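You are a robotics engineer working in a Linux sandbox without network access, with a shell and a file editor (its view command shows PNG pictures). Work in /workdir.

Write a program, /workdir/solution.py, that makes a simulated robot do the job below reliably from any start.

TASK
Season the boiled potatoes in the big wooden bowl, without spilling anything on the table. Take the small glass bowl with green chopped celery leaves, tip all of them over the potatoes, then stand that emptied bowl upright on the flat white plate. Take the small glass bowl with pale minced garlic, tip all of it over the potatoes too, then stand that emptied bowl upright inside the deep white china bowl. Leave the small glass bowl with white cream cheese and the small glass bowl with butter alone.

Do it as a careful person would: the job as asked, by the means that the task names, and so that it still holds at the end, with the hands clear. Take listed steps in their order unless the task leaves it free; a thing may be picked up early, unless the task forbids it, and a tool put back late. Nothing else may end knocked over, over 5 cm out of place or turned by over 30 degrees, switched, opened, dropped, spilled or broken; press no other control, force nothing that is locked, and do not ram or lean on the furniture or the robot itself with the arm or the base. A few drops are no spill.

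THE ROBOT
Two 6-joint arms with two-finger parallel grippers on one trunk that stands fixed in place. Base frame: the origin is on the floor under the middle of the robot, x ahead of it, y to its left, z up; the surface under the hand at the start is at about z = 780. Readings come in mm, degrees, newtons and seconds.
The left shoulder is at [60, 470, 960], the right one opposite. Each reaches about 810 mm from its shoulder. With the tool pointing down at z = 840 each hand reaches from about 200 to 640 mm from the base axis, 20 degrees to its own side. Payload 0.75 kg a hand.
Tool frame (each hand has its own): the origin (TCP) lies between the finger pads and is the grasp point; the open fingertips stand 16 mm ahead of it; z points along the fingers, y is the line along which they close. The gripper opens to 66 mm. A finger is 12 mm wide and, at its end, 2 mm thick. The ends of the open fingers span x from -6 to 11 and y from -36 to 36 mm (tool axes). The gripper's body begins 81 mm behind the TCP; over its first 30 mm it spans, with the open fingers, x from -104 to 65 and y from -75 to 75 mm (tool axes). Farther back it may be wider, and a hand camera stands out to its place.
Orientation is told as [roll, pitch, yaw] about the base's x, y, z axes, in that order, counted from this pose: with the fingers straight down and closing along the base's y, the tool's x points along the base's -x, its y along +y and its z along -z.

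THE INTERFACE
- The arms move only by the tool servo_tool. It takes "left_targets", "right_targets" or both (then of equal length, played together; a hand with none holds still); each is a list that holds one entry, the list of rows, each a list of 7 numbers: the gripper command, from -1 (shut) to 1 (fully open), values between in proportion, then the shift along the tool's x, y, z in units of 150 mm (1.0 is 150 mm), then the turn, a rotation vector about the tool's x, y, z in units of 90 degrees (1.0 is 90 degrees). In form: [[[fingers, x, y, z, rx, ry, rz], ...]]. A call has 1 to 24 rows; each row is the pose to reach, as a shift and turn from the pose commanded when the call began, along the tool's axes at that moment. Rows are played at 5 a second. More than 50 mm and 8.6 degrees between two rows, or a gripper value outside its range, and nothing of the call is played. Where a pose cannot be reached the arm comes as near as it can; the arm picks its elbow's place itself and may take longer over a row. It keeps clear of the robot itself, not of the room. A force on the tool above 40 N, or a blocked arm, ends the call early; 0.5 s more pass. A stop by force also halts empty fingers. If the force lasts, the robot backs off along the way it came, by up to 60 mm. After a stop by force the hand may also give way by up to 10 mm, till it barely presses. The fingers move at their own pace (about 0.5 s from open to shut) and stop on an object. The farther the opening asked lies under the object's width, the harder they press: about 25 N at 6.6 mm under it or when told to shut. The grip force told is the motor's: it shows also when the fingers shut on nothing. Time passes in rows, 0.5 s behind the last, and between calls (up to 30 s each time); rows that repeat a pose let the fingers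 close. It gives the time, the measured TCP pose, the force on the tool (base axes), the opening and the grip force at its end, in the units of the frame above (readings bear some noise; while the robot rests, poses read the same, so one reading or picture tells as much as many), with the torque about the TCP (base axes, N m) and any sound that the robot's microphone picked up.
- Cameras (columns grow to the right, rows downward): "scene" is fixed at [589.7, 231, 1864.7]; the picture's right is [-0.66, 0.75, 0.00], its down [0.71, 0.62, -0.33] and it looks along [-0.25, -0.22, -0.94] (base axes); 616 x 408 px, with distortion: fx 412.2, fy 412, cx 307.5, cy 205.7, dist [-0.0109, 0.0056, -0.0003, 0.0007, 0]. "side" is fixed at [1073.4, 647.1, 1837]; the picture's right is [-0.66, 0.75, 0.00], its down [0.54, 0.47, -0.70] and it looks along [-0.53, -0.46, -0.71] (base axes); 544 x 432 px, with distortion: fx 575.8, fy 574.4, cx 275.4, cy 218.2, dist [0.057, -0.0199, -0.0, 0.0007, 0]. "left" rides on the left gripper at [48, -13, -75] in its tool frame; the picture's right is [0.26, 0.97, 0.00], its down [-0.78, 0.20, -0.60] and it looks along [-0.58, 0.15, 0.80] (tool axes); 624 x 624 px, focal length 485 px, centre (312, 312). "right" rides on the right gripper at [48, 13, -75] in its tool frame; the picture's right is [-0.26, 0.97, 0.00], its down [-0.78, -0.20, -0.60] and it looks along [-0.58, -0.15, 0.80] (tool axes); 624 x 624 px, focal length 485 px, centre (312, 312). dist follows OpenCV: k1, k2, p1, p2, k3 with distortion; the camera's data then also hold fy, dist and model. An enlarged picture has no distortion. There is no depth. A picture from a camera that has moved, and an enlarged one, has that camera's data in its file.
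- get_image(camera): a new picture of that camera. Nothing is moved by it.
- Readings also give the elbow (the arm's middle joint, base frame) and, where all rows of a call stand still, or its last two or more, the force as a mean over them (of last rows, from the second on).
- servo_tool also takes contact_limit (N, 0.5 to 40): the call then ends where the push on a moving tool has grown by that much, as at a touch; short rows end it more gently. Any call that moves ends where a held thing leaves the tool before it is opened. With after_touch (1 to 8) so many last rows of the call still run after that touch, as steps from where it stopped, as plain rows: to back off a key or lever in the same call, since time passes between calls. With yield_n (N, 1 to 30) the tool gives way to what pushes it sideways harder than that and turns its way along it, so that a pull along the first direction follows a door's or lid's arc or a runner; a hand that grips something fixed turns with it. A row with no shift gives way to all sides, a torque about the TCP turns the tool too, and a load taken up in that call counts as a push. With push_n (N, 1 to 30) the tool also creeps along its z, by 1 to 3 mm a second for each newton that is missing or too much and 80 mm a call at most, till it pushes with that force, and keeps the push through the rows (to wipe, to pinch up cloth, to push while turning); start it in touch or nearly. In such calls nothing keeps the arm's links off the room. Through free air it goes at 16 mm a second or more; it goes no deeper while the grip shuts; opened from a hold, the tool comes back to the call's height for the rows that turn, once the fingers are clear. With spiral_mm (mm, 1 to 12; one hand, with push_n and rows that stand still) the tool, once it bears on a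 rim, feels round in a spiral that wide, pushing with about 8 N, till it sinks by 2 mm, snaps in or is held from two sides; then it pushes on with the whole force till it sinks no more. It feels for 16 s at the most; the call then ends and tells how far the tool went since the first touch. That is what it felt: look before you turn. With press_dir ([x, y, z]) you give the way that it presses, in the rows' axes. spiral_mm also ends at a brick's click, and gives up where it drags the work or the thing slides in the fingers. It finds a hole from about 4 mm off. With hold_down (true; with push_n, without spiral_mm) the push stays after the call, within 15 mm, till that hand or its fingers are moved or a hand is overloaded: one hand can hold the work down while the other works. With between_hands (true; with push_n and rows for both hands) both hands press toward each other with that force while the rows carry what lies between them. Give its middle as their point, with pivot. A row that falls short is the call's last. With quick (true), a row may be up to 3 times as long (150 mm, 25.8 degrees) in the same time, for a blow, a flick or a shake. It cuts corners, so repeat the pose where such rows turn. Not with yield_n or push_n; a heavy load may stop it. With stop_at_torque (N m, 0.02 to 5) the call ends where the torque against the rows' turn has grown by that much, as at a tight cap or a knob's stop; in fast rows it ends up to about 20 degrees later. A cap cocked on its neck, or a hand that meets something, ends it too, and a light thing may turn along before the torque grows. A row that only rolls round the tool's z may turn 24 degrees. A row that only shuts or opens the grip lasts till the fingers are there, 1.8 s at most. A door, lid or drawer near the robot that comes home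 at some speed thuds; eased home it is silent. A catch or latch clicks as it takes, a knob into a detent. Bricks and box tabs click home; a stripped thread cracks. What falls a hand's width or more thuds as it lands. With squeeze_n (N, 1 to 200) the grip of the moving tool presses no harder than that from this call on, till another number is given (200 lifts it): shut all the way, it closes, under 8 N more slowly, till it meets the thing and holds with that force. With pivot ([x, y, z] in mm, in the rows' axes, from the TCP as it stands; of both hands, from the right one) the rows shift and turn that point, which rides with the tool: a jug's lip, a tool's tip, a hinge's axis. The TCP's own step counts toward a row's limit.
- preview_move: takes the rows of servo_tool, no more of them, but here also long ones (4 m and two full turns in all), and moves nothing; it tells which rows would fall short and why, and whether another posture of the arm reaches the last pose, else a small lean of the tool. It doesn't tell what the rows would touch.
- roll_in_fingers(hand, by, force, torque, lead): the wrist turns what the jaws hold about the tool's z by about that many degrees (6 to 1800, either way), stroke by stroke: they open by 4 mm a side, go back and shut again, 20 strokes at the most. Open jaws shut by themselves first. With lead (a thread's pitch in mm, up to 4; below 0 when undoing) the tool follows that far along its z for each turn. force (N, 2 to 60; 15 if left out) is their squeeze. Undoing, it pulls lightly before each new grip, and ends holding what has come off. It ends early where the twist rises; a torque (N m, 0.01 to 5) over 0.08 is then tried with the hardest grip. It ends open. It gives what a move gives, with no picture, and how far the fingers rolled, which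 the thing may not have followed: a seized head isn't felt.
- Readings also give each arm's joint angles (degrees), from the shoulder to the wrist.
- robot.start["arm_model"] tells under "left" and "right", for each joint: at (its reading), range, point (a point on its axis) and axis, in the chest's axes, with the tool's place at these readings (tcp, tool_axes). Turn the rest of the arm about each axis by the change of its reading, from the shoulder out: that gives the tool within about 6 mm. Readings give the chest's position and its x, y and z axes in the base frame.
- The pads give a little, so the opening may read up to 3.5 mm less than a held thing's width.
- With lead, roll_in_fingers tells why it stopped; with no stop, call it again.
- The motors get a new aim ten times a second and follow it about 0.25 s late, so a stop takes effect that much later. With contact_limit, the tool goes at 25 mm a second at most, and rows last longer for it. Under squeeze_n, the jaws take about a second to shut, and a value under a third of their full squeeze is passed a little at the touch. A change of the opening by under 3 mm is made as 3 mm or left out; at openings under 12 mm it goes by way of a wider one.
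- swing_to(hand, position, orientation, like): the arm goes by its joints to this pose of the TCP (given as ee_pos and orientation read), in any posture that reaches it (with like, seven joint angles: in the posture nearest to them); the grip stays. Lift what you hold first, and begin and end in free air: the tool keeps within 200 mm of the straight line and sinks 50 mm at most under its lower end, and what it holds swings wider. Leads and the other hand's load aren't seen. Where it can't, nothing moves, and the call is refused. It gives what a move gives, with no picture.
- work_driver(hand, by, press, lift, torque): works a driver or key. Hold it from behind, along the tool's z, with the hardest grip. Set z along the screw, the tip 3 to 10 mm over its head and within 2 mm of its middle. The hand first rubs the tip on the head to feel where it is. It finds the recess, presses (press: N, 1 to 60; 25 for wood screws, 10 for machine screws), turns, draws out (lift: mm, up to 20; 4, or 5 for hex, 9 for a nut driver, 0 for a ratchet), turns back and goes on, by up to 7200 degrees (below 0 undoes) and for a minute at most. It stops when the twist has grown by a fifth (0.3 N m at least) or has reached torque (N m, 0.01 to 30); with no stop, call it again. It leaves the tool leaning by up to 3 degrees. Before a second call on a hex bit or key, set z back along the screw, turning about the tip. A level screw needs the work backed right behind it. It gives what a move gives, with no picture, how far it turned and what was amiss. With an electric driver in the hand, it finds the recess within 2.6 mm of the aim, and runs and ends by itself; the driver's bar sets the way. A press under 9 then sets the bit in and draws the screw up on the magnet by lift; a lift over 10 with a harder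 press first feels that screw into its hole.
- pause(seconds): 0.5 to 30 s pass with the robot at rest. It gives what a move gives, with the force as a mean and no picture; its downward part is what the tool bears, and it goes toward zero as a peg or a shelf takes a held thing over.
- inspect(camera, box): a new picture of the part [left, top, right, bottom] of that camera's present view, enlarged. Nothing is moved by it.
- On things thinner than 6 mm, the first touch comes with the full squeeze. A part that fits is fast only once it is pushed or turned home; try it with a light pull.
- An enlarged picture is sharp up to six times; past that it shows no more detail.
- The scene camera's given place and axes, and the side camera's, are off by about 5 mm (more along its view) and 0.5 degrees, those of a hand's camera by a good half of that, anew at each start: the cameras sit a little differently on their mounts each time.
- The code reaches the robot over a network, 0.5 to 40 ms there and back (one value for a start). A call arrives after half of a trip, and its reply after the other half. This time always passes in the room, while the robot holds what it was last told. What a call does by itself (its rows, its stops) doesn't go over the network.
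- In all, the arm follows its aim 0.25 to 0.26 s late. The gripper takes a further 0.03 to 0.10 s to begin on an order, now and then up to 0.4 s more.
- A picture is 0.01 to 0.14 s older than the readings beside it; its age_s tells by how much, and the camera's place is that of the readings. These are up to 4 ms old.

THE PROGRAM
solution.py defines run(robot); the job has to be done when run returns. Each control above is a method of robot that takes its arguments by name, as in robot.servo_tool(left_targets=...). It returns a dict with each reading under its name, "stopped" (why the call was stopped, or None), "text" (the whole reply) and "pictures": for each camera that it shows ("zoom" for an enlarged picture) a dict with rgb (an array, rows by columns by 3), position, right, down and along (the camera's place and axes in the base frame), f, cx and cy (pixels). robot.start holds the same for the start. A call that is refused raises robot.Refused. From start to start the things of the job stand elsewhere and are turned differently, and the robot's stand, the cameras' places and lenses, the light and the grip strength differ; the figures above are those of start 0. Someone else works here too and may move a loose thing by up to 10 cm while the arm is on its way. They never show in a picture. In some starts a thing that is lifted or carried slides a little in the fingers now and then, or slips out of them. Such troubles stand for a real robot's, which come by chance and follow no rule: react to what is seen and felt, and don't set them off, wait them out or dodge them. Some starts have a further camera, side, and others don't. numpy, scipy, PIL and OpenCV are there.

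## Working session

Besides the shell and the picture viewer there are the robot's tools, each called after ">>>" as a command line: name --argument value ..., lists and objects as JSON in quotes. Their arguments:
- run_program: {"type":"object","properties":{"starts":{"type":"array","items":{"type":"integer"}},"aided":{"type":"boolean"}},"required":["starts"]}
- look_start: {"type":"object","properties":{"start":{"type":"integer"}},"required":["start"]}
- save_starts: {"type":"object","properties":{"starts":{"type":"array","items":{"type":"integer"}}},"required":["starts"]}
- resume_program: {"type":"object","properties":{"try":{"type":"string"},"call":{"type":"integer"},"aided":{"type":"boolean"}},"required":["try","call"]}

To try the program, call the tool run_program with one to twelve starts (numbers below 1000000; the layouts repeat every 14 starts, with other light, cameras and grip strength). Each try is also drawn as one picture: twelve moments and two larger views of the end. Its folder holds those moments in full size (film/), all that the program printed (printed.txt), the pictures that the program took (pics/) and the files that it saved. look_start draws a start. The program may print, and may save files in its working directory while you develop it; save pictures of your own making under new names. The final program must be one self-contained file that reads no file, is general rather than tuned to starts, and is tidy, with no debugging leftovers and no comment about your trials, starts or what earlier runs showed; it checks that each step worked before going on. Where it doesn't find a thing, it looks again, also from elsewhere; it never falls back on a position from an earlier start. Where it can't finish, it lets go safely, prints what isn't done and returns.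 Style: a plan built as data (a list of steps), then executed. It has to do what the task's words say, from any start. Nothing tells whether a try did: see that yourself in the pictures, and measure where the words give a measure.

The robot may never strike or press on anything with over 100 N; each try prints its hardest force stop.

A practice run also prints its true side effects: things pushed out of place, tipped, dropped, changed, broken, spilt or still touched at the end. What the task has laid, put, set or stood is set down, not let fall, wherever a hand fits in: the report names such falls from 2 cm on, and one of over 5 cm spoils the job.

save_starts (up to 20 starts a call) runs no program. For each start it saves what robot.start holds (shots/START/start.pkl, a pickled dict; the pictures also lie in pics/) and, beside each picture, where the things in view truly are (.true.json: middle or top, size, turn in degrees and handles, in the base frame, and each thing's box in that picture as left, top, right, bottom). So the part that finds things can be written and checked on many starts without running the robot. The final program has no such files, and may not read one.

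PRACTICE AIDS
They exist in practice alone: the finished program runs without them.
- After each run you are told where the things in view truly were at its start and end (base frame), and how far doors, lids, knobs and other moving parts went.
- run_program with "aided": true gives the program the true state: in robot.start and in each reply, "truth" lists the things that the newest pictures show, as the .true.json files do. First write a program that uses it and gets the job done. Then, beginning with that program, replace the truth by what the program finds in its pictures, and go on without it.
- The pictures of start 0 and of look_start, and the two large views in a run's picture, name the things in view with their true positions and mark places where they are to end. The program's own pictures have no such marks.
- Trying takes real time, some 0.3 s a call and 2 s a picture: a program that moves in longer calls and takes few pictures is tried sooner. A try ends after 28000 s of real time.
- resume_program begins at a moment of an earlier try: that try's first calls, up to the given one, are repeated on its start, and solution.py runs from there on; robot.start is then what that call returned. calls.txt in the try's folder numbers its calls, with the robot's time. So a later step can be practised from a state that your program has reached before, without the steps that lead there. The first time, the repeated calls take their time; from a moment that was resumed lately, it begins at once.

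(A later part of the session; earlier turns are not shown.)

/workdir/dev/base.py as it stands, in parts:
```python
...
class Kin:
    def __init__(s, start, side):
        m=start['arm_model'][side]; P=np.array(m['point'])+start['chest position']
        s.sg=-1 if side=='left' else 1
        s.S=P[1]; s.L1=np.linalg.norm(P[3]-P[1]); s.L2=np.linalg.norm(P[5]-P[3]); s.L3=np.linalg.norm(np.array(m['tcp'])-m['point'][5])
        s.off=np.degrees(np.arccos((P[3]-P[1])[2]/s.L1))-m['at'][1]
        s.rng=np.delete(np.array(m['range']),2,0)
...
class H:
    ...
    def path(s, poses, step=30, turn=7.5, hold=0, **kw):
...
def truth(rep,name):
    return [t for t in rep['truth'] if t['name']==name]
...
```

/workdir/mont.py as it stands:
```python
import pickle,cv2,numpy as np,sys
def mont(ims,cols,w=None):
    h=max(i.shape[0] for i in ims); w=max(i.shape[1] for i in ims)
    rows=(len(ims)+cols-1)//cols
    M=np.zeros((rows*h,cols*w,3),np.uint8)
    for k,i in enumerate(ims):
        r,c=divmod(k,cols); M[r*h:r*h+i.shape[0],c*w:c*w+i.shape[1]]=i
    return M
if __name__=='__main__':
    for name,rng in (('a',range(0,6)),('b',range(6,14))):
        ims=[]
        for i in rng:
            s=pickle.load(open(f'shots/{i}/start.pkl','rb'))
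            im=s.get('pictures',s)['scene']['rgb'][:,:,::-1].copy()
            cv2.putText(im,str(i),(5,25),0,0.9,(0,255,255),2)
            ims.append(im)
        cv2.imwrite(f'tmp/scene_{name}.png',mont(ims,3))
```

>>> run_program --starts '[1,2,3,4,5,6,7,8,9,10,11,13]' --aided true

```text
start 1: the program ran to its end; ended at 38 s after 24 calls; force stops 0; side effects: none; picture: runs/004_start1/film.png
truly, at the start (base frame, mm): small glass bowl middle [500.0, -230.0, 801.0], turned -90.0 degrees; wooden bowl middle [480.0, 0.0, 822.0], turned -90.0 degrees; side plate middle [345.0, -240.0, 790.0], turned -90.0 degrees; small glass bowl middle [490.0, 230.0, 801.0], turned -90.0 degrees; serving dish middle [330.0, 312.0, 814.0], turned -25.0 degrees; serving spoon middle [384.0, -4.0, 845.0], turned -134.0 degrees; potato piece middle [437.0, -59.0, 800.0], turned -90.0 degrees; potato piece middle [431.0, -2.0, 815.0], turned -97.0 degrees; potato piece middle [423.0, -19.0, 798.0], turned -93.0 degrees; potato piece middle [459.0, -40.0, 814.0], turned -89.0 degrees; potato piece middle [454.0, -75.0, 801.0], turned -92.0 degrees; potato piece middle [407.0, 11.0, 798.0], turned -89.0 degrees; potato piece middle [444.0, -38.0, 794.0], turned -98.0 degrees; potato piece middle [481.0, -61.0, 814.0], turned -83.0 degrees; potato piece middle [489.0, -93.0, 807.0], turned -90.0 degrees; potato piece middle [432.0, 5.0, 796.0], turned -92.0 degrees
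truly, at the end (base frame, mm): small glass bowl middle [500.0, -230.0, 801.0], turned -90.0 degrees; wooden bowl middle [480.0, 0.0, 822.0], turned -90.0 degrees; side plate middle [345.0, -240.0, 790.0], turned -90.0 degrees; small glass bowl middle [490.0, 230.0, 801.0], turned -90.0 degrees; serving dish middle [330.0, 312.0, 814.0], turned -25.0 degrees; teaspoon middle [570.0, 700.0, 787.0], turned -78.0 degrees; dish cloth middle [551.0, -701.0, 769.0], its own corners [[384.0, -573.0, 769.0], [421.0, -857.0, 769.0], [709.0, -825.0, 769.0], [671.0, -540.0, 770.0]], 100% lying open

start 2: the program ran to its end; ended at 33 s after 23 calls; force stops 0; side effects: none; picture: runs/004_start2/film.png
truly, at the start (base frame, mm): small glass bowl middle [550.0, -230.0, 801.0], turned -90.0 degrees; wooden bowl middle [530.0, 0.0, 822.0], turned -90.0 degrees; side plate middle [372.0, -261.0, 790.0], turned -89.0 degrees; small glass bowl middle [543.0, 277.0, 801.0], turned -84.0 degrees; serving dish middle [358.0, 255.0, 814.0], turned 161.0 degrees; serving spoon middle [434.0, -4.0, 845.0], turned -134.0 degrees; potato piece middle [457.0, 11.0, 798.0], turned -89.0 degrees; potato piece middle [481.0, -2.0, 815.0], turned -97.0 degrees; potato piece middle [471.0, 25.0, 795.0], turned -89.0 degrees; potato piece middle [473.0, -19.0, 798.0], turned -93.0 degrees; potato piece middle [520.0, 45.0, 814.0], turned -86.0 degrees; potato piece middle [502.0, 24.0, 797.0], turned -91.0 degrees; potato piece middle [513.0, 0.0, 811.0], turned -85.0 degrees; potato piece middle [509.0, -40.0, 814.0], turned -89.0 degrees; potato piece middle [534.0, 22.0, 809.0], turned -97.0 degrees; potato piece middle [487.0, -59.0, 800.0], turned -90.0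 degrees
truly, at the end (base frame, mm): small glass bowl middle [550.0, -230.0, 801.0], turned -90.0 degrees; wooden bowl middle [530.0, 0.0, 822.0], turned -90.0 degrees; side plate middle [372.0, -261.0, 790.0], turned -89.0 degrees; small glass bowl middle [543.0, 277.0, 801.0], turned -84.0 degrees; serving dish middle [358.0, 255.0, 814.0], turned 161.0 degrees; teaspoon middle [620.0, 700.0, 787.0], turned -78.0 degrees; dish cloth middle [601.0, -701.0, 769.0], its own corners [[434.0, -573.0, 769.0], [471.0, -857.0, 769.0], [759.0, -825.0, 769.0], [721.0, -540.0, 770.0]], 100% lying open

start 3: the program ran to its end; ended at 34 s after 23 calls; force stops 0; side effects: none; picture: runs/004_start3/film.png
truly, at the start (base frame, mm): small glass bowl middle [550.0, -230.0, 801.0], turned -90.0 degrees; wooden bowl middle [530.0, 0.0, 822.0], turned -90.0 degrees; side plate middle [395.0, -240.0, 790.0], turned -90.0 degrees; small glass bowl middle [545.0, 264.0, 801.0], turned 3.0 degrees; serving dish middle [366.0, 296.0, 814.0], turned -111.0 degrees; serving spoon middle [434.0, -4.0, 845.0], turned -134.0 degrees; potato piece middle [457.0, 11.0, 798.0], turned -89.0 degrees; potato piece middle [471.0, 25.0, 795.0], turned -89.0 degrees; potato piece middle [481.0, -3.0, 815.0], turned -97.0 degrees; potato piece middle [520.0, 45.0, 814.0], turned -86.0 degrees; potato piece middle [502.0, 24.0, 797.0], turned -91.0 degrees; potato piece middle [472.0, -20.0, 798.0], turned -93.0 degrees; potato piece middle [513.0, 0.0, 811.0], turned -85.0 degrees; potato piece middle [528.0, 42.0, 796.0], turned -89.0 degrees; potato piece middle [551.0, 69.0, 803.0], turned -92.0 degrees; potato piece middle [534.0, 22.0, 809.0], turned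 -97.0 degrees
truly, at the end (base frame, mm): small glass bowl middle [550.0, -230.0, 801.0], turned -90.0 degrees; wooden bowl middle [530.0, 0.0, 822.0], turned -90.0 degrees; side plate middle [395.0, -240.0, 790.0], turned -90.0 degrees; small glass bowl middle [545.0, 264.0, 801.0], turned 3.0 degrees; serving dish middle [366.0, 296.0, 814.0], turned -111.0 degrees; teaspoon middle [620.0, 700.0, 787.0], turned -78.0 degrees; dish cloth middle [601.0, -701.0, 769.0], its own corners [[434.0, -573.0, 769.0], [471.0, -858.0, 769.0], [759.0, -825.0, 769.0], [721.0, -540.0, 770.0]], 100% lying open

start 4: the program ran to its end; ended at 34 s after 24 calls; force stops 0; side effects: none; picture: runs/004_start4/film.png
truly, at the start (base frame, mm): small glass bowl middle [500.0, -230.0, 801.0], turned -90.0 degrees; wooden bowl middle [480.0, 0.0, 822.0], turned -90.0 degrees; side plate middle [345.0, -240.0, 790.0], turned -90.0 degrees; small glass bowl middle [477.0, 334.0, 801.0], turned -55.0 degrees; serving dish middle [307.0, 306.0, 814.0], turned 73.0 degrees; serving spoon middle [384.0, -4.0, 845.0], turned -134.0 degrees; potato piece middle [431.0, -3.0, 815.0], turned -97.0 degrees; potato piece middle [437.0, -60.0, 800.0], turned -90.0 degrees; potato piece middle [422.0, -20.0, 798.0], turned -93.0 degrees; potato piece middle [407.0, 11.0, 798.0], turned -89.0 degrees; potato piece middle [459.0, -40.0, 814.0], turned -89.0 degrees; potato piece middle [454.0, -75.0, 801.0], turned -92.0 degrees; potato piece middle [421.0, 25.0, 795.0], turned -89.0 degrees; potato piece middle [444.0, -38.0, 794.0], turned -98.0 degrees; potato piece middle [481.0, -61.0, 814.0], turned -83.0 degrees; potato piece middle [470.0, 45.0, 814.0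], turned -86.0 degrees
truly, at the end (base frame, mm): small glass bowl middle [500.0, -230.0, 801.0], turned -90.0 degrees; wooden bowl middle [480.0, 0.0, 822.0], turned -90.0 degrees; side plate middle [345.0, -240.0, 790.0], turned -90.0 degrees; small glass bowl middle [477.0, 334.0, 801.0], turned -55.0 degrees; serving dish middle [307.0, 306.0, 814.0], turned 73.0 degrees; teaspoon middle [570.0, 700.0, 787.0], turned -78.0 degrees; dish cloth middle [551.0, -701.0, 769.0], its own corners [[384.0, -573.0, 769.0], [421.0, -858.0, 769.0], [709.0, -825.0, 769.0], [671.0, -540.0, 770.0]], 100% lying open; kitchen scale tare button middle [679.0, 635.0, 799.0], slid to -0.0 (shut 0.0, open 2.0)
truly, parts that move: kitchen scale tare button slides from 0 (shut) to 2 (open) mm: -0 at the start, -0 to -0 on the way, -0 at the end

start 5: the program ran to its end; ended at 34 s after 23 calls; force stops 0; side effects: none; picture: runs/004_start5/film.png
truly, at the start (base frame, mm): small glass bowl middle [500.0, -180.0, 801.0], turned -90.0 degrees; wooden bowl middle [480.0, 50.0, 822.0], turned -90.0 degrees; side plate middle [345.0, -190.0, 790.0], turned -90.0 degrees; small glass bowl middle [478.0, 346.0, 801.0], turned 94.0 degrees; serving dish middle [319.0, 395.0, 814.0], turned -16.0 degrees; serving spoon middle [384.0, 46.0, 845.0], turned -134.0 degrees; potato piece middle [431.0, 48.0, 815.0], turned -97.0 degrees; potato piece middle [437.0, -9.0, 800.0], turned -90.0 degrees; potato piece middle [407.0, 61.0, 798.0], turned -89.0 degrees; potato piece middle [423.0, 31.0, 798.0], turned -93.0 degrees; potato piece middle [459.0, 10.0, 814.0], turned -89.0 degrees; potato piece middle [454.0, -25.0, 801.0], turned -92.0 degrees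; potato piece middle [470.0, 95.0, 814.0], turned -86.0 degrees; potato piece middle [421.0, 75.0, 795.0], turned -89.0 degrees; potato piece middle [444.0, 12.0, 794.0], turned -98.0 degrees; potato piece middle [481.0, -11.0, 814.0], turned -83.0 degrees
truly, at the end (base frame, mm): small glass bowl middle [500.0, -180.0, 801.0], turned -90.0 degrees; wooden bowl middle [480.0, 50.0, 822.0], turned -90.0 degrees; side plate middle [345.0, -190.0, 790.0], turned -90.0 degrees; small glass bowl middle [478.0, 346.0, 801.0], turned 94.0 degrees; serving dish middle [319.0, 395.0, 814.0], turned -16.0 degrees; teaspoon middle [570.0, 750.0, 787.0], turned -78.0 degrees; dish cloth middle [551.0, -651.0, 769.0], its own corners [[384.0, -523.0, 769.0], [421.0, -807.0, 769.0], [709.0, -775.0, 769.0], [671.0, -490.0, 770.0]], 100% lying open; kitchen scale tare button middle [679.0, 685.0, 799.0], slid to -0.0 (shut 0.0, open 2.0)
truly, parts that move: kitchen scale tare button slides from 0 (shut) to 2 (open) mm: -0 at the start, -0 to -0 on the way, -0 at the end

start 6: the program ran to its end; ended at 35 s after 24 calls; force stops 0; side effects: none; picture: runs/004_start6/film.png
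truly, at the start (base frame, mm): small glass bowl middle [550.0, -180.0, 801.0], turned -90.0 degrees; wooden bowl middle [530.0, 50.0, 822.0], turned -90.0 degrees; side plate middle [395.0, -190.0, 790.0], turned -90.0 degrees; small glass bowl middle [534.0, 372.0, 801.0], turned -26.0 degrees; serving dish middle [361.0, 325.0, 814.0], turned -64.0 degrees; serving spoon middle [434.0, 46.0, 845.0], turned -134.0 degrees; potato piece middle [487.0, -9.0, 800.0], turned -90.0 degrees; potato piece middle [481.0, 48.0, 815.0], turned -97.0 degrees; potato piece middle [473.0, 31.0, 798.0], turned -93.0 degrees; potato piece middle [457.0, 61.0, 798.0], turned -89.0 degrees; potato piece middle [509.0, 10.0, 814.0], turned -89.0 degrees; potato piece middle [504.0, -25.0, 801.0], turned -92.0 degrees; potato piece middle [494.0, 12.0, 794.0], turned -98.0 degrees; potato piece middle [520.0, 95.0, 814.0], turned -86.0 degrees; potato piece middle [531.0, -11.0, 814.0], turned -83.0 degrees; potato piece middle [498.0, 29.0, 794.0], turned -89.0 degrees
truly, at the end (base frame, mm): small glass bowl middle [550.0, -180.0, 801.0], turned -90.0 degrees; wooden bowl middle [530.0, 50.0, 822.0], turned -90.0 degrees; side plate middle [395.0, -190.0, 790.0], turned -90.0 degrees; small glass bowl middle [534.0, 372.0, 801.0], turned -26.0 degrees; serving dish middle [361.0, 325.0, 814.0], turned -64.0 degrees; dish cloth middle [601.0, -651.0, 769.0], its own corners [[434.0, -523.0, 769.0], [471.0, -807.0, 769.0], [759.0, -775.0, 769.0], [721.0, -490.0, 770.0]], 100% lying open; teaspoon middle [620.0, 750.0, 787.0], turned -78.0 degrees; kitchen scale tare button middle [729.0, 685.0, 799.0], slid to -0.0 (shut 0.0, open 2.0)
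truly, parts that move: salt spout flap turns from 0 (shut) to 55 (open) degrees: -0 at the start, -0 to -0 on the way, -0 at the end; kitchen scale tare button slides from 0 (shut) to 2 (open) mm: -0 at the start, -0 to -0 on the way, -0 at the end

start 7: the program ran to its end; ended at 34 s after 23 calls; force stops 0; side effects: none; picture: runs/004_start7/film.png
truly, at the start (base frame, mm): small glass bowl middle [600.0, -230.0, 801.0], turned -90.0 degrees; wooden bowl middle [580.0, 0.0, 822.0], turned -90.0 degrees; side plate middle [445.0, -240.0, 790.0], turned -90.0 degrees; small glass bowl middle [588.0, 363.0, 801.0], turned -141.0 degrees; serving dish middle [407.0, 279.0, 814.0], turned -162.0 degrees; serving spoon middle [484.0, -4.0, 845.0], turned -134.0 degrees; potato piece middle [507.0, 11.0, 798.0], turned -89.0 degrees; potato piece middle [521.0, 25.0, 795.0], turned -89.0 degrees; potato piece middle [531.0, -3.0, 815.0], turned -97.0 degrees; potato piece middle [522.0, -20.0, 798.0], turned -93.0 degrees; potato piece middle [532.0, 5.0, 796.0], turned -92.0 degrees; potato piece middle [570.0, 45.0, 814.0], turned -86.0 degrees; potato piece middle [552.0, 24.0, 797.0], turned -91.0 degrees; potato piece middle [563.0, 0.0, 811.0], turned -85.0 degrees
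truly, at the end (base frame, mm): small glass bowl middle [600.0, -230.0, 801.0], turned -90.0 degrees; wooden bowl middle [580.0, 0.0, 822.0], turned -90.0 degrees; side plate middle [445.0, -240.0, 790.0], turned -90.0 degrees; small glass bowl middle [588.0, 363.0, 801.0], turned -141.0 degrees; serving dish middle [407.0, 279.0, 814.0], turned -162.0 degrees; teaspoon middle [670.0, 700.0, 787.0], turned -78.0 degrees; dish cloth middle [651.0, -701.0, 769.0], its own corners [[484.0, -573.0, 769.0], [521.0, -858.0, 769.0], [809.0, -825.0, 769.0], [771.0, -540.0, 770.0]], 100% lying open
truly, parts that move: kitchen scale tare button slides from 0 (shut) to 2 (open) mm: -0 at the start, -0 to -0 on the way, -0 at the end; salt spout flap turns from 0 (shut) to 55 (open) degrees: -0 at the start, -0 to -0 on the way, -0 at the end

start 8: the program ran to its end; ended at 41 s after 25 calls; force stops 0; side effects: none; picture: runs/004_start8/film.png
truly, at the start (base frame, mm): small glass bowl middle [600.0, -180.0, 801.0], turned -90.0 degrees; wooden bowl middle [580.0, 50.0, 822.0], turned -90.0 degrees; side plate middle [445.0, -190.0, 790.0], turned -90.0 degrees; small glass bowl middle [593.0, 293.0, 801.0], turned -13.0 degrees; serving dish middle [410.0, 364.0, 814.0], turned 73.0 degrees; serving spoon middle [484.0, 46.0, 845.0], turned -134.0 degrees; potato piece middle [537.0, -9.0, 800.0], turned -90.0 degrees; potato piece middle [507.0, 61.0, 798.0], turned -89.0 degrees; potato piece middle [523.0, 31.0, 798.0], turned -93.0 degrees; potato piece middle [531.0, 48.0, 815.0], turned -97.0 degrees; potato piece middle [554.0, -25.0, 801.0], turned -92.0 degrees; potato piece middle [559.0, 10.0, 814.0], turned -89.0 degrees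; potato piece middle [544.0, 12.0, 794.0], turned -98.0 degrees; potato piece middle [521.0, 75.0, 795.0], turned -89.0 degrees; potato piece middle [548.0, 29.0, 794.0], turned -89.0 degrees; potato piece middle [581.0, -11.0, 814.0], turned -83.0 degrees
truly, at the end (base frame, mm): small glass bowl middle [600.0, -180.0, 801.0], turned -90.0 degrees; wooden bowl middle [580.0, 50.0, 822.0], turned -90.0 degrees; side plate middle [445.0, -190.0, 790.0], turned -90.0 degrees; small glass bowl middle [593.0, 293.0, 801.0], turned -13.0 degrees; serving dish middle [410.0, 364.0, 814.0], turned 73.0 degrees; dish cloth middle [651.0, -651.0, 769.0], its own corners [[484.0, -523.0, 769.0], [521.0, -807.0, 769.0], [809.0, -775.0, 769.0], [771.0, -490.0, 770.0]], 100% lying open; teaspoon middle [670.0, 750.0, 787.0], turned -78.0 degrees

start 9: the program ran to its end; ended at 38 s after 24 calls; force stops 0; side effects: none; picture: runs/004_start9/film.png
truly, at the start (base frame, mm): small glass bowl middle [550.0, -230.0, 801.0], turned -90.0 degrees; wooden bowl middle [530.0, 0.0, 822.0], turned -90.0 degrees; side plate middle [395.0, -240.0, 790.0], turned -90.0 degrees; small glass bowl middle [530.0, 257.0, 801.0], turned 130.0 degrees; serving dish middle [380.0, 240.0, 814.0], turned -90.0 degrees; serving spoon middle [434.0, -4.0, 845.0], turned -134.0 degrees; potato piece middle [457.0, 11.0, 798.0], turned -89.0 degrees; potato piece middle [481.0, -3.0, 815.0], turned -97.0 degrees; potato piece middle [472.0, -20.0, 798.0], turned -93.0 degrees; potato piece middle [487.0, -60.0, 800.0], turned -90.0 degrees; potato piece middle [509.0, -40.0, 814.0], turned -89.0 degrees; potato piece middle [504.0, -75.0, 801.0], turned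 -92.0 degrees; potato piece middle [494.0, -38.0, 794.0], turned -98.0 degrees; potato piece middle [471.0, 25.0, 795.0], turned -89.0 degrees; potato piece middle [498.0, -22.0, 794.0], turned -89.0 degrees; potato piece middle [513.0, 0.0, 811.0], turned -85.0 degrees
truly, at the end (base frame, mm): small glass bowl middle [550.0, -230.0, 801.0], turned -90.0 degrees; wooden bowl middle [530.0, 0.0, 822.0], turned -90.0 degrees; side plate middle [395.0, -240.0, 790.0], turned -90.0 degrees; small glass bowl middle [530.0, 257.0, 801.0], turned 130.0 degrees; serving dish middle [380.0, 240.0, 814.0], turned -90.0 degrees; teaspoon middle [620.0, 700.0, 787.0], turned -78.0 degrees; dish cloth middle [601.0, -701.0, 769.0], its own corners [[434.0, -573.0, 769.0], [471.0, -858.0, 769.0], [759.0, -825.0, 769.0], [721.0, -540.0, 770.0]], 100% lying open; kitchen scale tare button middle [729.0, 635.0, 799.0], slid to -0.0 (shut 0.0, open 2.0)
truly, parts that move: kitchen scale tare button slides from 0 (shut) to 2 (open) mm: -0 at the start, -0 to -0 on the way, -0 at the end

start 10: the program ran to its end; ended at 35 s after 23 calls; force stops 0; side effects: none; picture: runs/004_start10/film.png
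truly, at the start (base frame, mm): small glass bowl middle [600.0, -230.0, 801.0], turned -90.0 degrees; wooden bowl middle [580.0, 0.0, 822.0], turned -90.0 degrees; side plate middle [426.0, -287.0, 790.0], turned -102.0 degrees; small glass bowl middle [584.0, 313.0, 801.0], turned 74.0 degrees; serving dish middle [417.0, 321.0, 814.0], turned 1.0 degrees; serving spoon middle [484.0, -4.0, 845.0], turned -134.0 degrees; potato piece middle [507.0, 11.0, 798.0], turned -89.0 degrees; potato piece middle [521.0, 25.0, 795.0], turned -89.0 degrees; potato piece middle [531.0, -3.0, 815.0], turned -97.0 degrees; potato piece middle [522.0, -20.0, 798.0], turned -93.0 degrees; potato piece middle [532.0, 5.0, 796.0], turned -92.0 degrees; potato piece middle [570.0, 45.0, 814.0], turned -86.0 degrees; potato piece middle [552.0, 24.0, 797.0], turned -91.0 degrees; potato piece middle [563.0, 0.0, 811.0], turned -85.0 degrees; potato piece middle [548.0, -22.0, 794.0], turned -89.0 degrees; potato piece middle [559.0, -40.0, 814.0], turned -89.0 degrees
truly, at the end (base frame, mm): small glass bowl middle [600.0, -230.0, 801.0], turned -90.0 degrees; wooden bowl middle [580.0, 0.0, 822.0], turned -90.0 degrees; side plate middle [426.0, -287.0, 790.0], turned -102.0 degrees; small glass bowl middle [584.0, 313.0, 801.0], turned 74.0 degrees; serving dish middle [417.0, 321.0, 814.0], turned 1.0 degrees; teaspoon middle [670.0, 700.0, 787.0], turned -78.0 degrees; dish cloth middle [651.0, -701.0, 769.0], its own corners [[484.0, -573.0, 769.0], [521.0, -858.0, 769.0], [809.0, -825.0, 769.0], [771.0, -540.0, 770.0]], 100% lying open
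truly, parts that move: salt spout flap turns from 0 (shut) to 55 (open) degrees: -0 at the start, -0 to -0 on the way, -0 at the end

start 11: the program ran to its end; ended at 33 s after 23 calls; force stops 0; side effects: none; picture: runs/004_start11/film.png
truly, at the start (base frame, mm): small glass bowl middle [600.0, -180.0, 801.0], turned -90.0 degrees; wooden bowl middle [580.0, 50.0, 822.0], turned -90.0 degrees; side plate middle [445.0, -190.0, 790.0], turned -90.0 degrees; small glass bowl middle [590.0, 359.0, 801.0], turned -176.0 degrees; serving dish middle [428.0, 317.0, 814.0], turned -56.0 degrees; serving spoon middle [484.0, 46.0, 845.0], turned -134.0 degrees; potato piece middle [507.0, 61.0, 798.0], turned -89.0 degrees; potato piece middle [521.0, 75.0, 795.0], turned -89.0 degrees; potato piece middle [531.0, 48.0, 815.0], turned -97.0 degrees; potato piece middle [570.0, 95.0, 814.0], turned -86.0 degrees; potato piece middle [523.0, 31.0, 798.0], turned -93.0 degrees; potato piece middle [552.0, 74.0, 797.0], turned -91.0 degrees; potato piece middle [563.0, 50.0, 811.0], turned -85.0 degrees; potato piece middle [559.0, 10.0, 814.0], turned -89.0 degrees; potato piece middle [584.0, 72.0, 809.0], turned -97.0 degrees; potato piece middle [537.0, -9.0, 800.0], turned -90.0 degrees
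truly, at the end (base frame, mm): small glass bowl middle [600.0, -180.0, 801.0], turned -90.0 degrees; wooden bowl middle [580.0, 50.0, 822.0], turned -90.0 degrees; side plate middle [445.0, -190.0, 790.0], turned -90.0 degrees; small glass bowl middle [590.0, 359.0, 801.0], turned -176.0 degrees; serving dish middle [428.0, 317.0, 814.0], turned -56.0 degrees; teaspoon middle [670.0, 750.0, 787.0], turned -78.0 degrees; dish cloth middle [651.0, -651.0, 769.0], its own corners [[484.0, -523.0, 769.0], [521.0, -807.0, 769.0], [809.0, -775.0, 769.0], [771.0, -490.0, 770.0]], 100% lying open
truly, parts that move: salt spout flap turns from 0 (shut) to 55 (open) degrees: -0 at the start, -0 to -0 on the way, -0 at the end

start 13: the program ran to its end; ended at 38 s after 24 calls; force stops 0; side effects: none; picture: runs/004_start13/film.png
truly, at the start (base frame, mm): small glass bowl middle [600.0, -180.0, 801.0], turned -90.0 degrees; wooden bowl middle [580.0, 50.0, 822.0], turned -90.0 degrees; side plate middle [425.0, -238.0, 790.0], turned -100.0 degrees; small glass bowl middle [590.0, 264.0, 801.0], turned -170.0 degrees; serving dish middle [426.0, 400.0, 814.0], turned -78.0 degrees; serving spoon middle [484.0, 46.0, 845.0], turned -134.0 degrees; potato piece middle [507.0, 61.0, 798.0], turned -89.0 degrees; potato piece middle [531.0, 48.0, 815.0], turned -97.0 degrees; potato piece middle [521.0, 75.0, 795.0], turned -89.0 degrees; potato piece middle [523.0, 31.0, 798.0], turned -93.0 degrees; potato piece middle [570.0, 95.0, 814.0], turned -86.0 degrees; potato piece middle [552.0, 74.0, 797.0], turned -91.0 degrees; potato piece middle [563.0, 50.0, 811.0], turned -85.0 degrees; potato piece middle [559.0, 10.0, 814.0],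 turned -89.0 degrees; potato piece middle [548.0, 29.0, 794.0], turned -89.0 degrees; potato piece middle [584.0, 72.0, 809.0], turned -97.0 degrees
truly, at the end (base frame, mm): small glass bowl middle [600.0, -180.0, 801.0], turned -90.0 degrees; wooden bowl middle [580.0, 50.0, 822.0], turned -90.0 degrees; side plate middle [425.0, -238.0, 790.0], turned -100.0 degrees; small glass bowl middle [590.0, 264.0, 801.0], turned -170.0 degrees; serving dish middle [426.0, 400.0, 814.0], turned -78.0 degrees; dish cloth middle [651.0, -651.0, 769.0], its own corners [[484.0, -523.0, 769.0], [521.0, -807.0, 769.0], [809.0, -775.0, 769.0], [771.0, -490.0, 770.0]], 100% lying open; teaspoon middle [670.0, 750.0, 787.0], turned -78.0 degrees
```

```bash
cd /workdir
cat > dev/vis.py <<'E'
class View:
    """A picture together with the camera that took it."""

    def __init__(self, pic, shift=(0.0, 0.0, 0.0)):
        self.rgb = np.asarray(pic["rgb"], np.float32)
        self.axes = np.array([pic["right"], pic["down"], pic["along"]], float)
        self.place = np.asarray(pic["position"], float) + np.asarray(shift) @ self.axes
        self.focal = np.array([pic["f"], pic.get("fy", pic["f"])], float)
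        self.centre = np.array([pic["cx"], pic["cy"]], float)
        self.dist = np.asarray(pic.get("dist", np.zeros(5)), float)
        self.size = np.array(self.rgb.shape[1::-1])

    def project(self, points):
        seen = (np.asarray(points, float) - self.place) @ self.axes.T
        depth = np.maximum(seen[..., 2], 1e-3)
        x, y = np.clip(seen[..., 0] / depth, -3, 3), np.clip(seen[..., 1] / depth, -3, 3)
        k1, k2, p1, p2, k3 = self.dist
        r2 = np.minimum(x * x + y * y, 1.5)
        gain = 1 + r2 * (k1 + r2 * (k2 + r2 * k3))
        u = x * gain + 2 * p1 * x * y + p2 * (r2 + 2 * x * x)
        v = y * gain + 2 * p2 * x * y + p1 * (r2 + 2 * y * y)
        return np.stack([u, v], -1) * self.focal + self.centre - 0.5

    def sample(self, points, image=None):
        uv = self.project(points).astype(np.float32)
        inside = ((uv >= 1) & (uv <= self.size - 2)).all(-1)
        image = self.rgb if image is None else image
        return cv2.remap(image, uv[..., 0], uv[..., 1], cv2.INTER_LINEAR, borderMode=cv2.BORDER_REPLICATE), inside

    def plan(self, centre, half, step):
        ticks = np.arange(-half, half + step / 2, step)
        grid = np.stack([*np.meshgrid(ticks, ticks), np.zeros((len(ticks),) * 2)], -1) + centre
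        pixel = np.linalg.norm(centre - self.place) / self.focal[0]
        smooth = cv2.GaussianBlur(self.rgb, (0, 0), max(0.3, 0.4 * step / pixel))
        return grid, *self.sample(grid, smooth)


def edge_field(image, valid, floor):
    level = np.sqrt(cv2.GaussianBlur(image, (0, 0), 0.8) + 10)
    slope = (cv2.Sobel(level, cv2.CV_32F, 1, 0) + 1j * cv2.Sobel(level, cv2.CV_32F, 0, 1)) / 8
    field = (slope ** 2).mean(-1) / ((np.abs(slope) ** 2).mean(-1) + floor ** 2)
    return field * cv2.erode(valid.astype(np.uint8), np.ones((5, 5), np.uint8))


def ring_scores(field, radius, width=1.0):
    reach = int(radius + 3 * width + 1)
    ticks = np.arange(-reach, reach + 1)
    offset = ticks[None, :] + 1j * ticks[:, None]
    weight = np.exp(-0.5 * ((np.abs(offset) - radius) / width) ** 2)
    kernel = weight * np.exp(-2j * np.angle(offset)) / weight.sum()
    return fftconvolve(field, kernel, mode="same").real
E
cat > dev/v1.py <<'E'
import sys,glob; sys.path.insert(0,'dev'); sys.path.insert(0,'.')
from base import *
from scipy.signal import fftconvolve
from scipy.ndimage import maximum_filter
from mont import mont
exec(open('dev/vis.py').read())
np.set_printoptions(suppress=True,linewidth=200)
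K={'wooden bowl':(147,864),'side plate':(99,799),'serving dish':(74,847),'small glass bowl':(42.5,821)}
for f in sorted(glob.glob('runs/004_*/data.pkl')):
    D=pickle.load(open(f,'rb')); tag,pic,rep=D['pics'][0]; v=View(pic); print(f)
    for name,(R,z) in K.items():
        g,im,ok=v.plan(np.array([500,30,z]),560,2.0)
        S=ring_scores(edge_field(im,ok,0.08),R/2,0.8)
        pk=np.argwhere(S==maximum_filter(S,21)); pk=sorted(pk,key=lambda p:-S[tuple(p)])[:6 if 'glass' in name else 3]
        T=[np.array(t['centre'][:2]) for t in D['start']['truth'] if t['name']==name]
        out=[]
        for p in pk:
            c=g[tuple(p)][:2]; e=min((c-t for t in T),key=np.linalg.norm) if T else np.array([99,99])
            out.append(('*%+d%+d'%tuple(e) if np.linalg.norm(e)<30 else '(%d,%d)'%tuple(c))+' %.2f'%S[tuple(p)])
        print('  ',name[:7],' | '.join(out))
E
python3 dev/v1.py
```

```text
runs/004_start1/data.pkl
   wooden  *-2+0 0.94 | (544,-12) 0.43 | (406,-280) 0.36
   side pl *+1-2 0.77 | (792,346) 0.46 | (766,374) 0.42
   serving *-4-2 0.96 | (386,294) 0.65 | (352,-232) 0.44
   small g (654,144) 0.88 | *-4-4 0.71 | (752,112) 0.71 | (866,210) 0.68 | *+4-2 0.57 | (682,-60) 0.56
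runs/004_start10/data.pkl
   wooden  *+6-10 0.90 | (658,-24) 0.40 | (506,-276) 0.32
   side pl *+8-9 0.82 | (562,-62) 0.45 | (444,322) 0.43
   serving *+5-17 0.96 | (484,290) 0.54 | (544,-72) 0.43
   small g (758,132) 0.90 | *+2-19 0.78 | (786,-70) 0.61 | (306,210) 0.61 | (444,286) 0.54 | *+4-6 0.52
runs/004_start11/data.pkl
   wooden  *+8+4 0.94 | (658,26) 0.48 | (514,-230) 0.36
   side pl *+7+6 0.80 | (456,336) 0.50 | (598,52) 0.46
   serving *+14+5 0.90 | (496,296) 0.60 | (934,388) 0.43
   small g (766,200) 0.77 | *+8-1 0.74 | (876,166) 0.69 | (970,280) 0.69 | (240,100) 0.60 | (792,-6) 0.52
runs/004_start13/data.pkl
   wooden  *+4-12 0.94 | (654,32) 0.39 | (652,4) 0.34
   side pl *+3-12 0.87 | (420,374) 0.56 | (562,-20) 0.46
   serving *+10-14 0.93 | (496,376) 0.59 | (470,-216) 0.44
   small g (758,180) 0.69 | *+4-18 0.59 | *+2-10 0.57 | (456,368) 0.50 | (32,500) 0.48 | (444,422) 0.45
runs/004_start2/data.pkl
   wooden  *+8-4 0.93 | (610,-32) 0.51 | (540,30) 0.38
   side pl *+10-1 0.83 | (822,348) 0.48 | (546,-6) 0.43
   serving *+10-5 0.92 | (430,224) 0.53 | (886,330) 0.48
   small g (912,222) 0.81 | (714,140) 0.70 | *+7-3 0.69 | (822,106) 0.68 | *+6+0 0.58 | (264,36) 0.55
runs/004_start3/data.pkl
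   wooden  *+4+4 0.92 | (598,18) 0.39 | (594,-24) 0.37
   side pl *+3+2 0.85 | (508,-76) 0.53 | (588,0) 0.42
   serving *+6+6 0.91 | (428,306) 0.65 | (534,-80) 0.45
   small g (710,148) 0.82 | (818,114) 0.71 | *+6+4 0.63 | (830,22) 0.54 | (234,290) 0.52 | *+5+8 0.52
runs/004_start4/data.pkl
   wooden  *+0-14 0.92 | (524,-28) 0.46 | (744,372) 0.38
   side pl *+1-12 0.75 | (338,306) 0.50 | (764,352) 0.45
   serving *+1-16 0.98 | (354,272) 0.67 | (436,-74) 0.43
   small g (656,130) 0.82 | *-1-22 0.78 | (886,194) 0.69 | (768,92) 0.63 | (970,162) 0.61 | (682,-74) 0.49
runs/004_start5/data.pkl
   wooden  *+22-10 0.93 | (576,38) 0.43 | (354,-232) 0.32
   side pl *+23-10 0.78 | (364,382) 0.49 | (482,-18) 0.44
   serving *+23-13 0.96 | (400,384) 0.64 | (460,-18) 0.42
   small g (678,182) 0.80 | *+22-16 0.68 | (704,-20) 0.60 | (366,364) 0.49 | *+24-8 0.48 | (310,-2) 0.46
runs/004_start6/data.pkl
   wooden  *-2+2 0.93 | (594,30) 0.51 | (462,-230) 0.39
   side pl *+1+2 0.80 | (810,422) 0.44 | (864,442) 0.42
   serving *+1+1 0.91 | (418,300) 0.60 | (868,390) 0.46
   small g (702,200) 0.79 | *-6-6 0.75 | (812,164) 0.67 | (912,280) 0.67 | (730,-6) 0.57 | *+2+6 0.55
runs/004_start7/data.pkl
   wooden  *+2+6 0.93 | (644,-6) 0.48 | (906,376) 0.40
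   side pl *+1+8 0.72 | (442,310) 0.43 | (912,416) 0.42
   serving *+9+9 0.89 | (460,274) 0.50 | (538,-56) 0.47
   small g *+2+3 0.80 | (980,204) 0.73 | (762,150) 0.72 | (870,120) 0.62 | (878,24) 0.62 | *+4+8 0.57
runs/004_start8/data.pkl
   wooden  *-8-8 0.93 | (640,20) 0.49 | (824,402) 0.37
   side pl *-5-10 0.75 | (862,414) 0.42 | (582,36) 0.42
   serving *-12-10 0.92 | (458,332) 0.54 | (918,382) 0.44
   small g (860,150) 0.68 | (748,188) 0.66 | (962,264) 0.66 | *-7-13 0.60 | (220,162) 0.57 | (778,-18) 0.57
runs/004_start9/data.pkl
   wooden  *-6+4 0.94 | (588,-16) 0.46 | (448,-274) 0.37
   side pl *-5+4 0.79 | (384,246) 0.48 | (810,376) 0.45
   serving *-2+4 0.92 | (428,224) 0.55 | (396,-232) 0.44
   small g (700,150) 0.86 | (812,114) 0.69 | *-10+1 0.67 | (918,222) 0.64 | *-2+6 0.54 | (224,100) 0.54
```

```bash
cd /workdir; cat > dev/v2.py <<'E'
import sys,glob; sys.path.insert(0,'dev'); sys.path.insert(0,'.')
from base import *
from scipy.signal import fftconvolve
from scipy.ndimage import maximum_filter
from mont import mont
exec(open('dev/vis.py').read())
np.set_printoptions(suppress=True,linewidth=200)
ims=[[],[],[],[],[]]
for f in sorted(glob.glob('runs/004_*/data.pkl')):
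    D=pickle.load(open(f,'rb')); T=D['start']['truth']
    G=sorted([np.array(t['centre']) for t in T if t['name']=='small glass bowl'],key=lambda c:c[1])
    w=np.array(truth(D['start'],'wooden bowl')[0]['centre'])
    tiles=[View(p) for t,p,r in D['pics'] if t=='tile']
    for k,c in enumerate([G[0],G[-1],w+[200,-55,0],w+[290,10,0],w+[170,170,0]]):
        c=np.array([*c[:2],815.])
        v=max(tiles,key=lambda v:min(v.project(c).min(),(v.size-v.project(c)).min()))
        g,im,ok=v.plan(c,70 if k<4 else 120,0.9 if k<4 else 0.9*12/7)
        ims[k].append(cv2.resize(im[:,:,::-1].astype(np.uint8),(156,156)))
    print(f,[ (t.size.tolist(),round(np.linalg.norm(c-t.place)/t.focal[0],2)) for t in tiles[:2]])
cv2.imwrite('tmp/m.png',mont(sum(ims,[]),12))
E
python3 dev/v2.py | tail -4
```

```text
runs/004_start6/data.pkl [([616, 411], np.float64(1.26)), ([616, 411], np.float64(1.18))]
runs/004_start7/data.pkl [([616, 411], np.float64(1.2)), ([616, 411], np.float64(1.16))]
runs/004_start8/data.pkl [([616, 411], np.float64(1.33)), ([616, 411], np.float64(1.18))]
runs/004_start9/data.pkl [([616, 411], np.float64(1.31)), ([616, 411], np.float64(1.19))]
```

View /workdir/tmp/m.png

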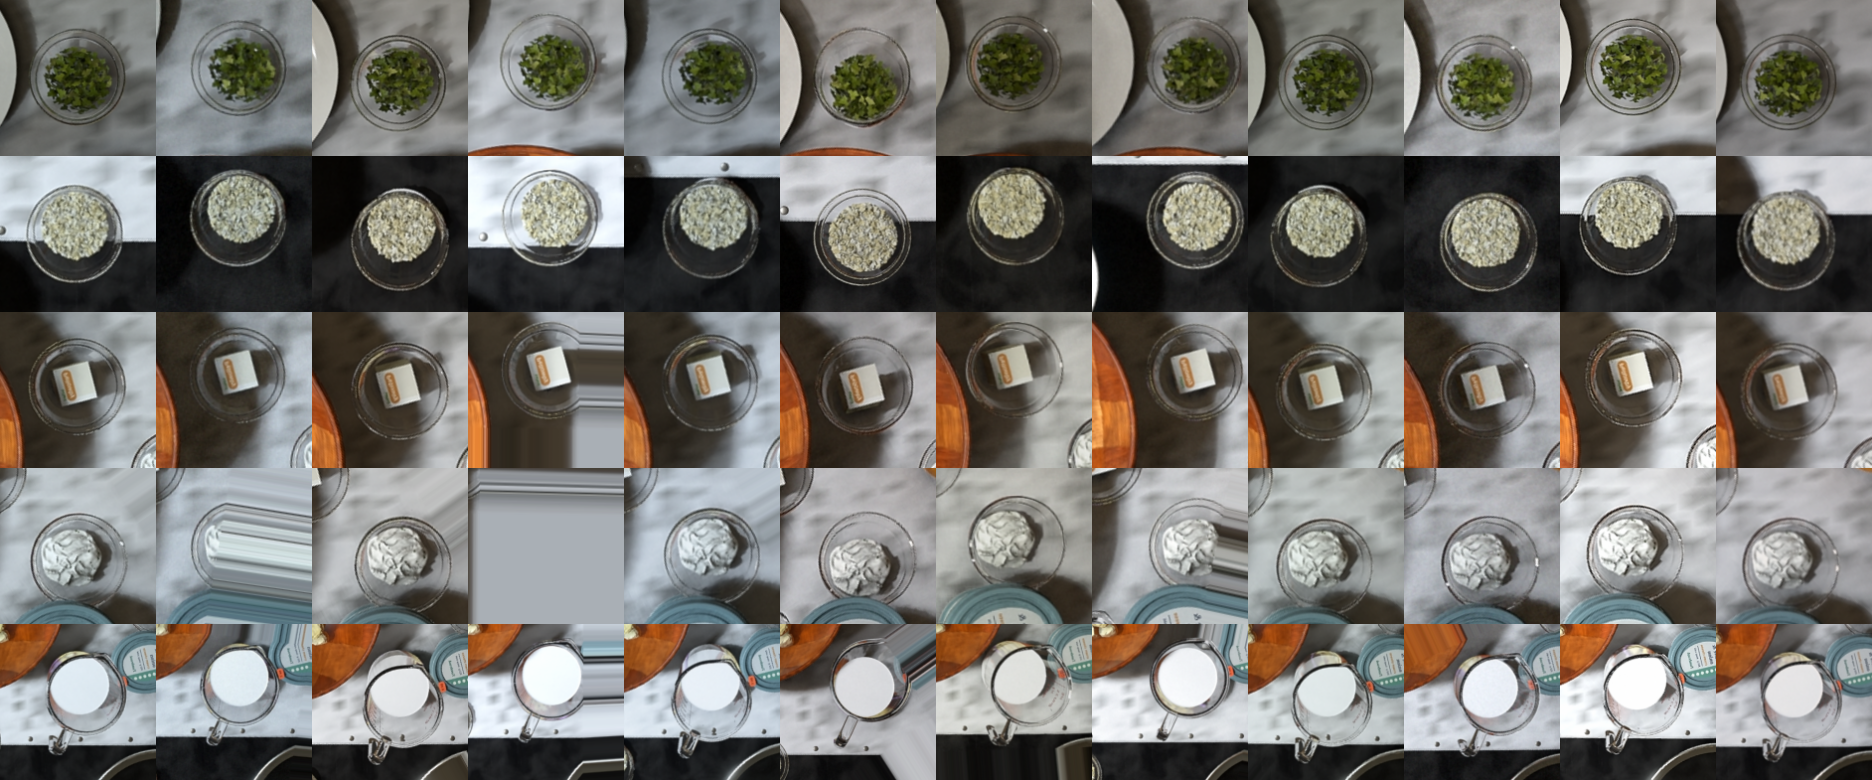

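```bash
cd /workdir; cat > dev/v3.py <<'E'
import sys,glob; sys.path.insert(0,'dev'); sys.path.insert(0,'.')
from base import *
from scipy.signal import fftconvolve
from mont import mont
exec(open('dev/vis.py').read())
np.set_printoptions(suppress=True,linewidth=200)
ims=[]
for f in sorted(glob.glob('runs/004_*/data.pkl'))[:3]:
    D=pickle.load(open(f,'rb'))
    for tag,p,r in D['pics']:
        if tag not in('hover','near'): continue
        v=View(p); G=[np.array(t['centre']) for t in r['truth'] if t['name']=='small glass bowl']
        c=min(G,key=lambda g:np.linalg.norm(g-v.place))+[0,0,20]
        g,im,ok=v.plan(c,90,0.5); F=edge_field(im,ok,0.08)
        best=[]
        for R in np.arange(36,50,0.5):
            S=ring_scores(F,R/0.5,1.2); k=np.unravel_index(S.argmax(),S.shape); best.append((S[k],R,g[k]))
        s,R,c2=max(best,key=lambda b:b[0]); print(tag,(c2-c).round(1),R,' '.join('%d'%(100*b[0]) for b in best))
        a=np.linspace(0,2*np.pi,480); rr=np.arange(30,52,0.2)
        P=c2+rr[:,None,None]*np.stack([np.cos(a),np.sin(a),0*a],-1)[None]
        ims.append((255*(v.sample(P)[0][:,:,::-1]/255)**0.6).astype(np.uint8))
cv2.imwrite('tmp/m.png',mont(ims,2))
E
python3 dev/v3.py
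```

```text
hover [4.5 2.5 0. ] 42.5 54 53 52 53 56 61 68 72 74 72 74 74 81 84 83 82 78 66 52 49 45 42 41 40 40 40 41 41
near [ 6.  -3.5  0. ] 42.0 50 51 53 52 53 55 55 57 57 59 63 64 64 63 60 55 49 45 40 37 35 33 31 29 28 26 25 24
hover [ -4. -11.   0.] 45.5 43 43 44 43 43 44 44 45 49 53 57 62 66 69 74 76 76 79 81 84 84 83 76 62 53 48 45 44
near [ 2.  -5.5  0. ] 46.0 39 38 39 41 42 42 43 43 44 45 45 48 49 48 48 48 51 53 57 59 60 59 58 56 57 56 55 52
hover [1. 4. 0.] 46.5 42 44 47 49 48 47 51 51 52 55 61 65 66 66 71 75 79 82 83 86 87 88 87 83 69 50 44 45
near [0.5 0.  0. ] 47.5 39 41 41 41 40 39 40 41 43 44 44 45 45 45 46 47 49 50 53 54 56 59 62 66 65 65 62 56
hover [-0.5  1.5  0. ] 44.0 53 54 54 57 61 65 67 73 74 75 78 81 78 78 82 83 83 82 71 60 51 45 41 39 38 36 34 33
near [0.5 1.  0. ] 43.5 43 45 48 50 51 51 50 48 49 53 54 55 58 59 60 61 61 59 52 41 35 33 32 31 28 25 25 24
hover [0. 1. 0.] 41.0 55 57 60 63 65 70 73 79 82 83 84 83 80 77 65 54 52 49 46 44 42 41 39 37 35 33 32 33
near [1.  1.5 0. ] 40.5 53 55 55 55 56 58 60 62 64 64 63 62 57 51 49 46 41 36 33 32 30 28 26 25 25 26 26 26
hover [0. 9. 0.] 41.5 62 64 67 72 74 76 79 78 78 79 82 82 80 69 53 50 46 42 38 36 34 32 31 31 30 30 28 28
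near [1. 8. 0.] 40.0 47 48 48 52 54 54 56 58 61 57 50 38 32 30 28 29 29 29 28 28 27 27 27 29 31 33 35 36
```

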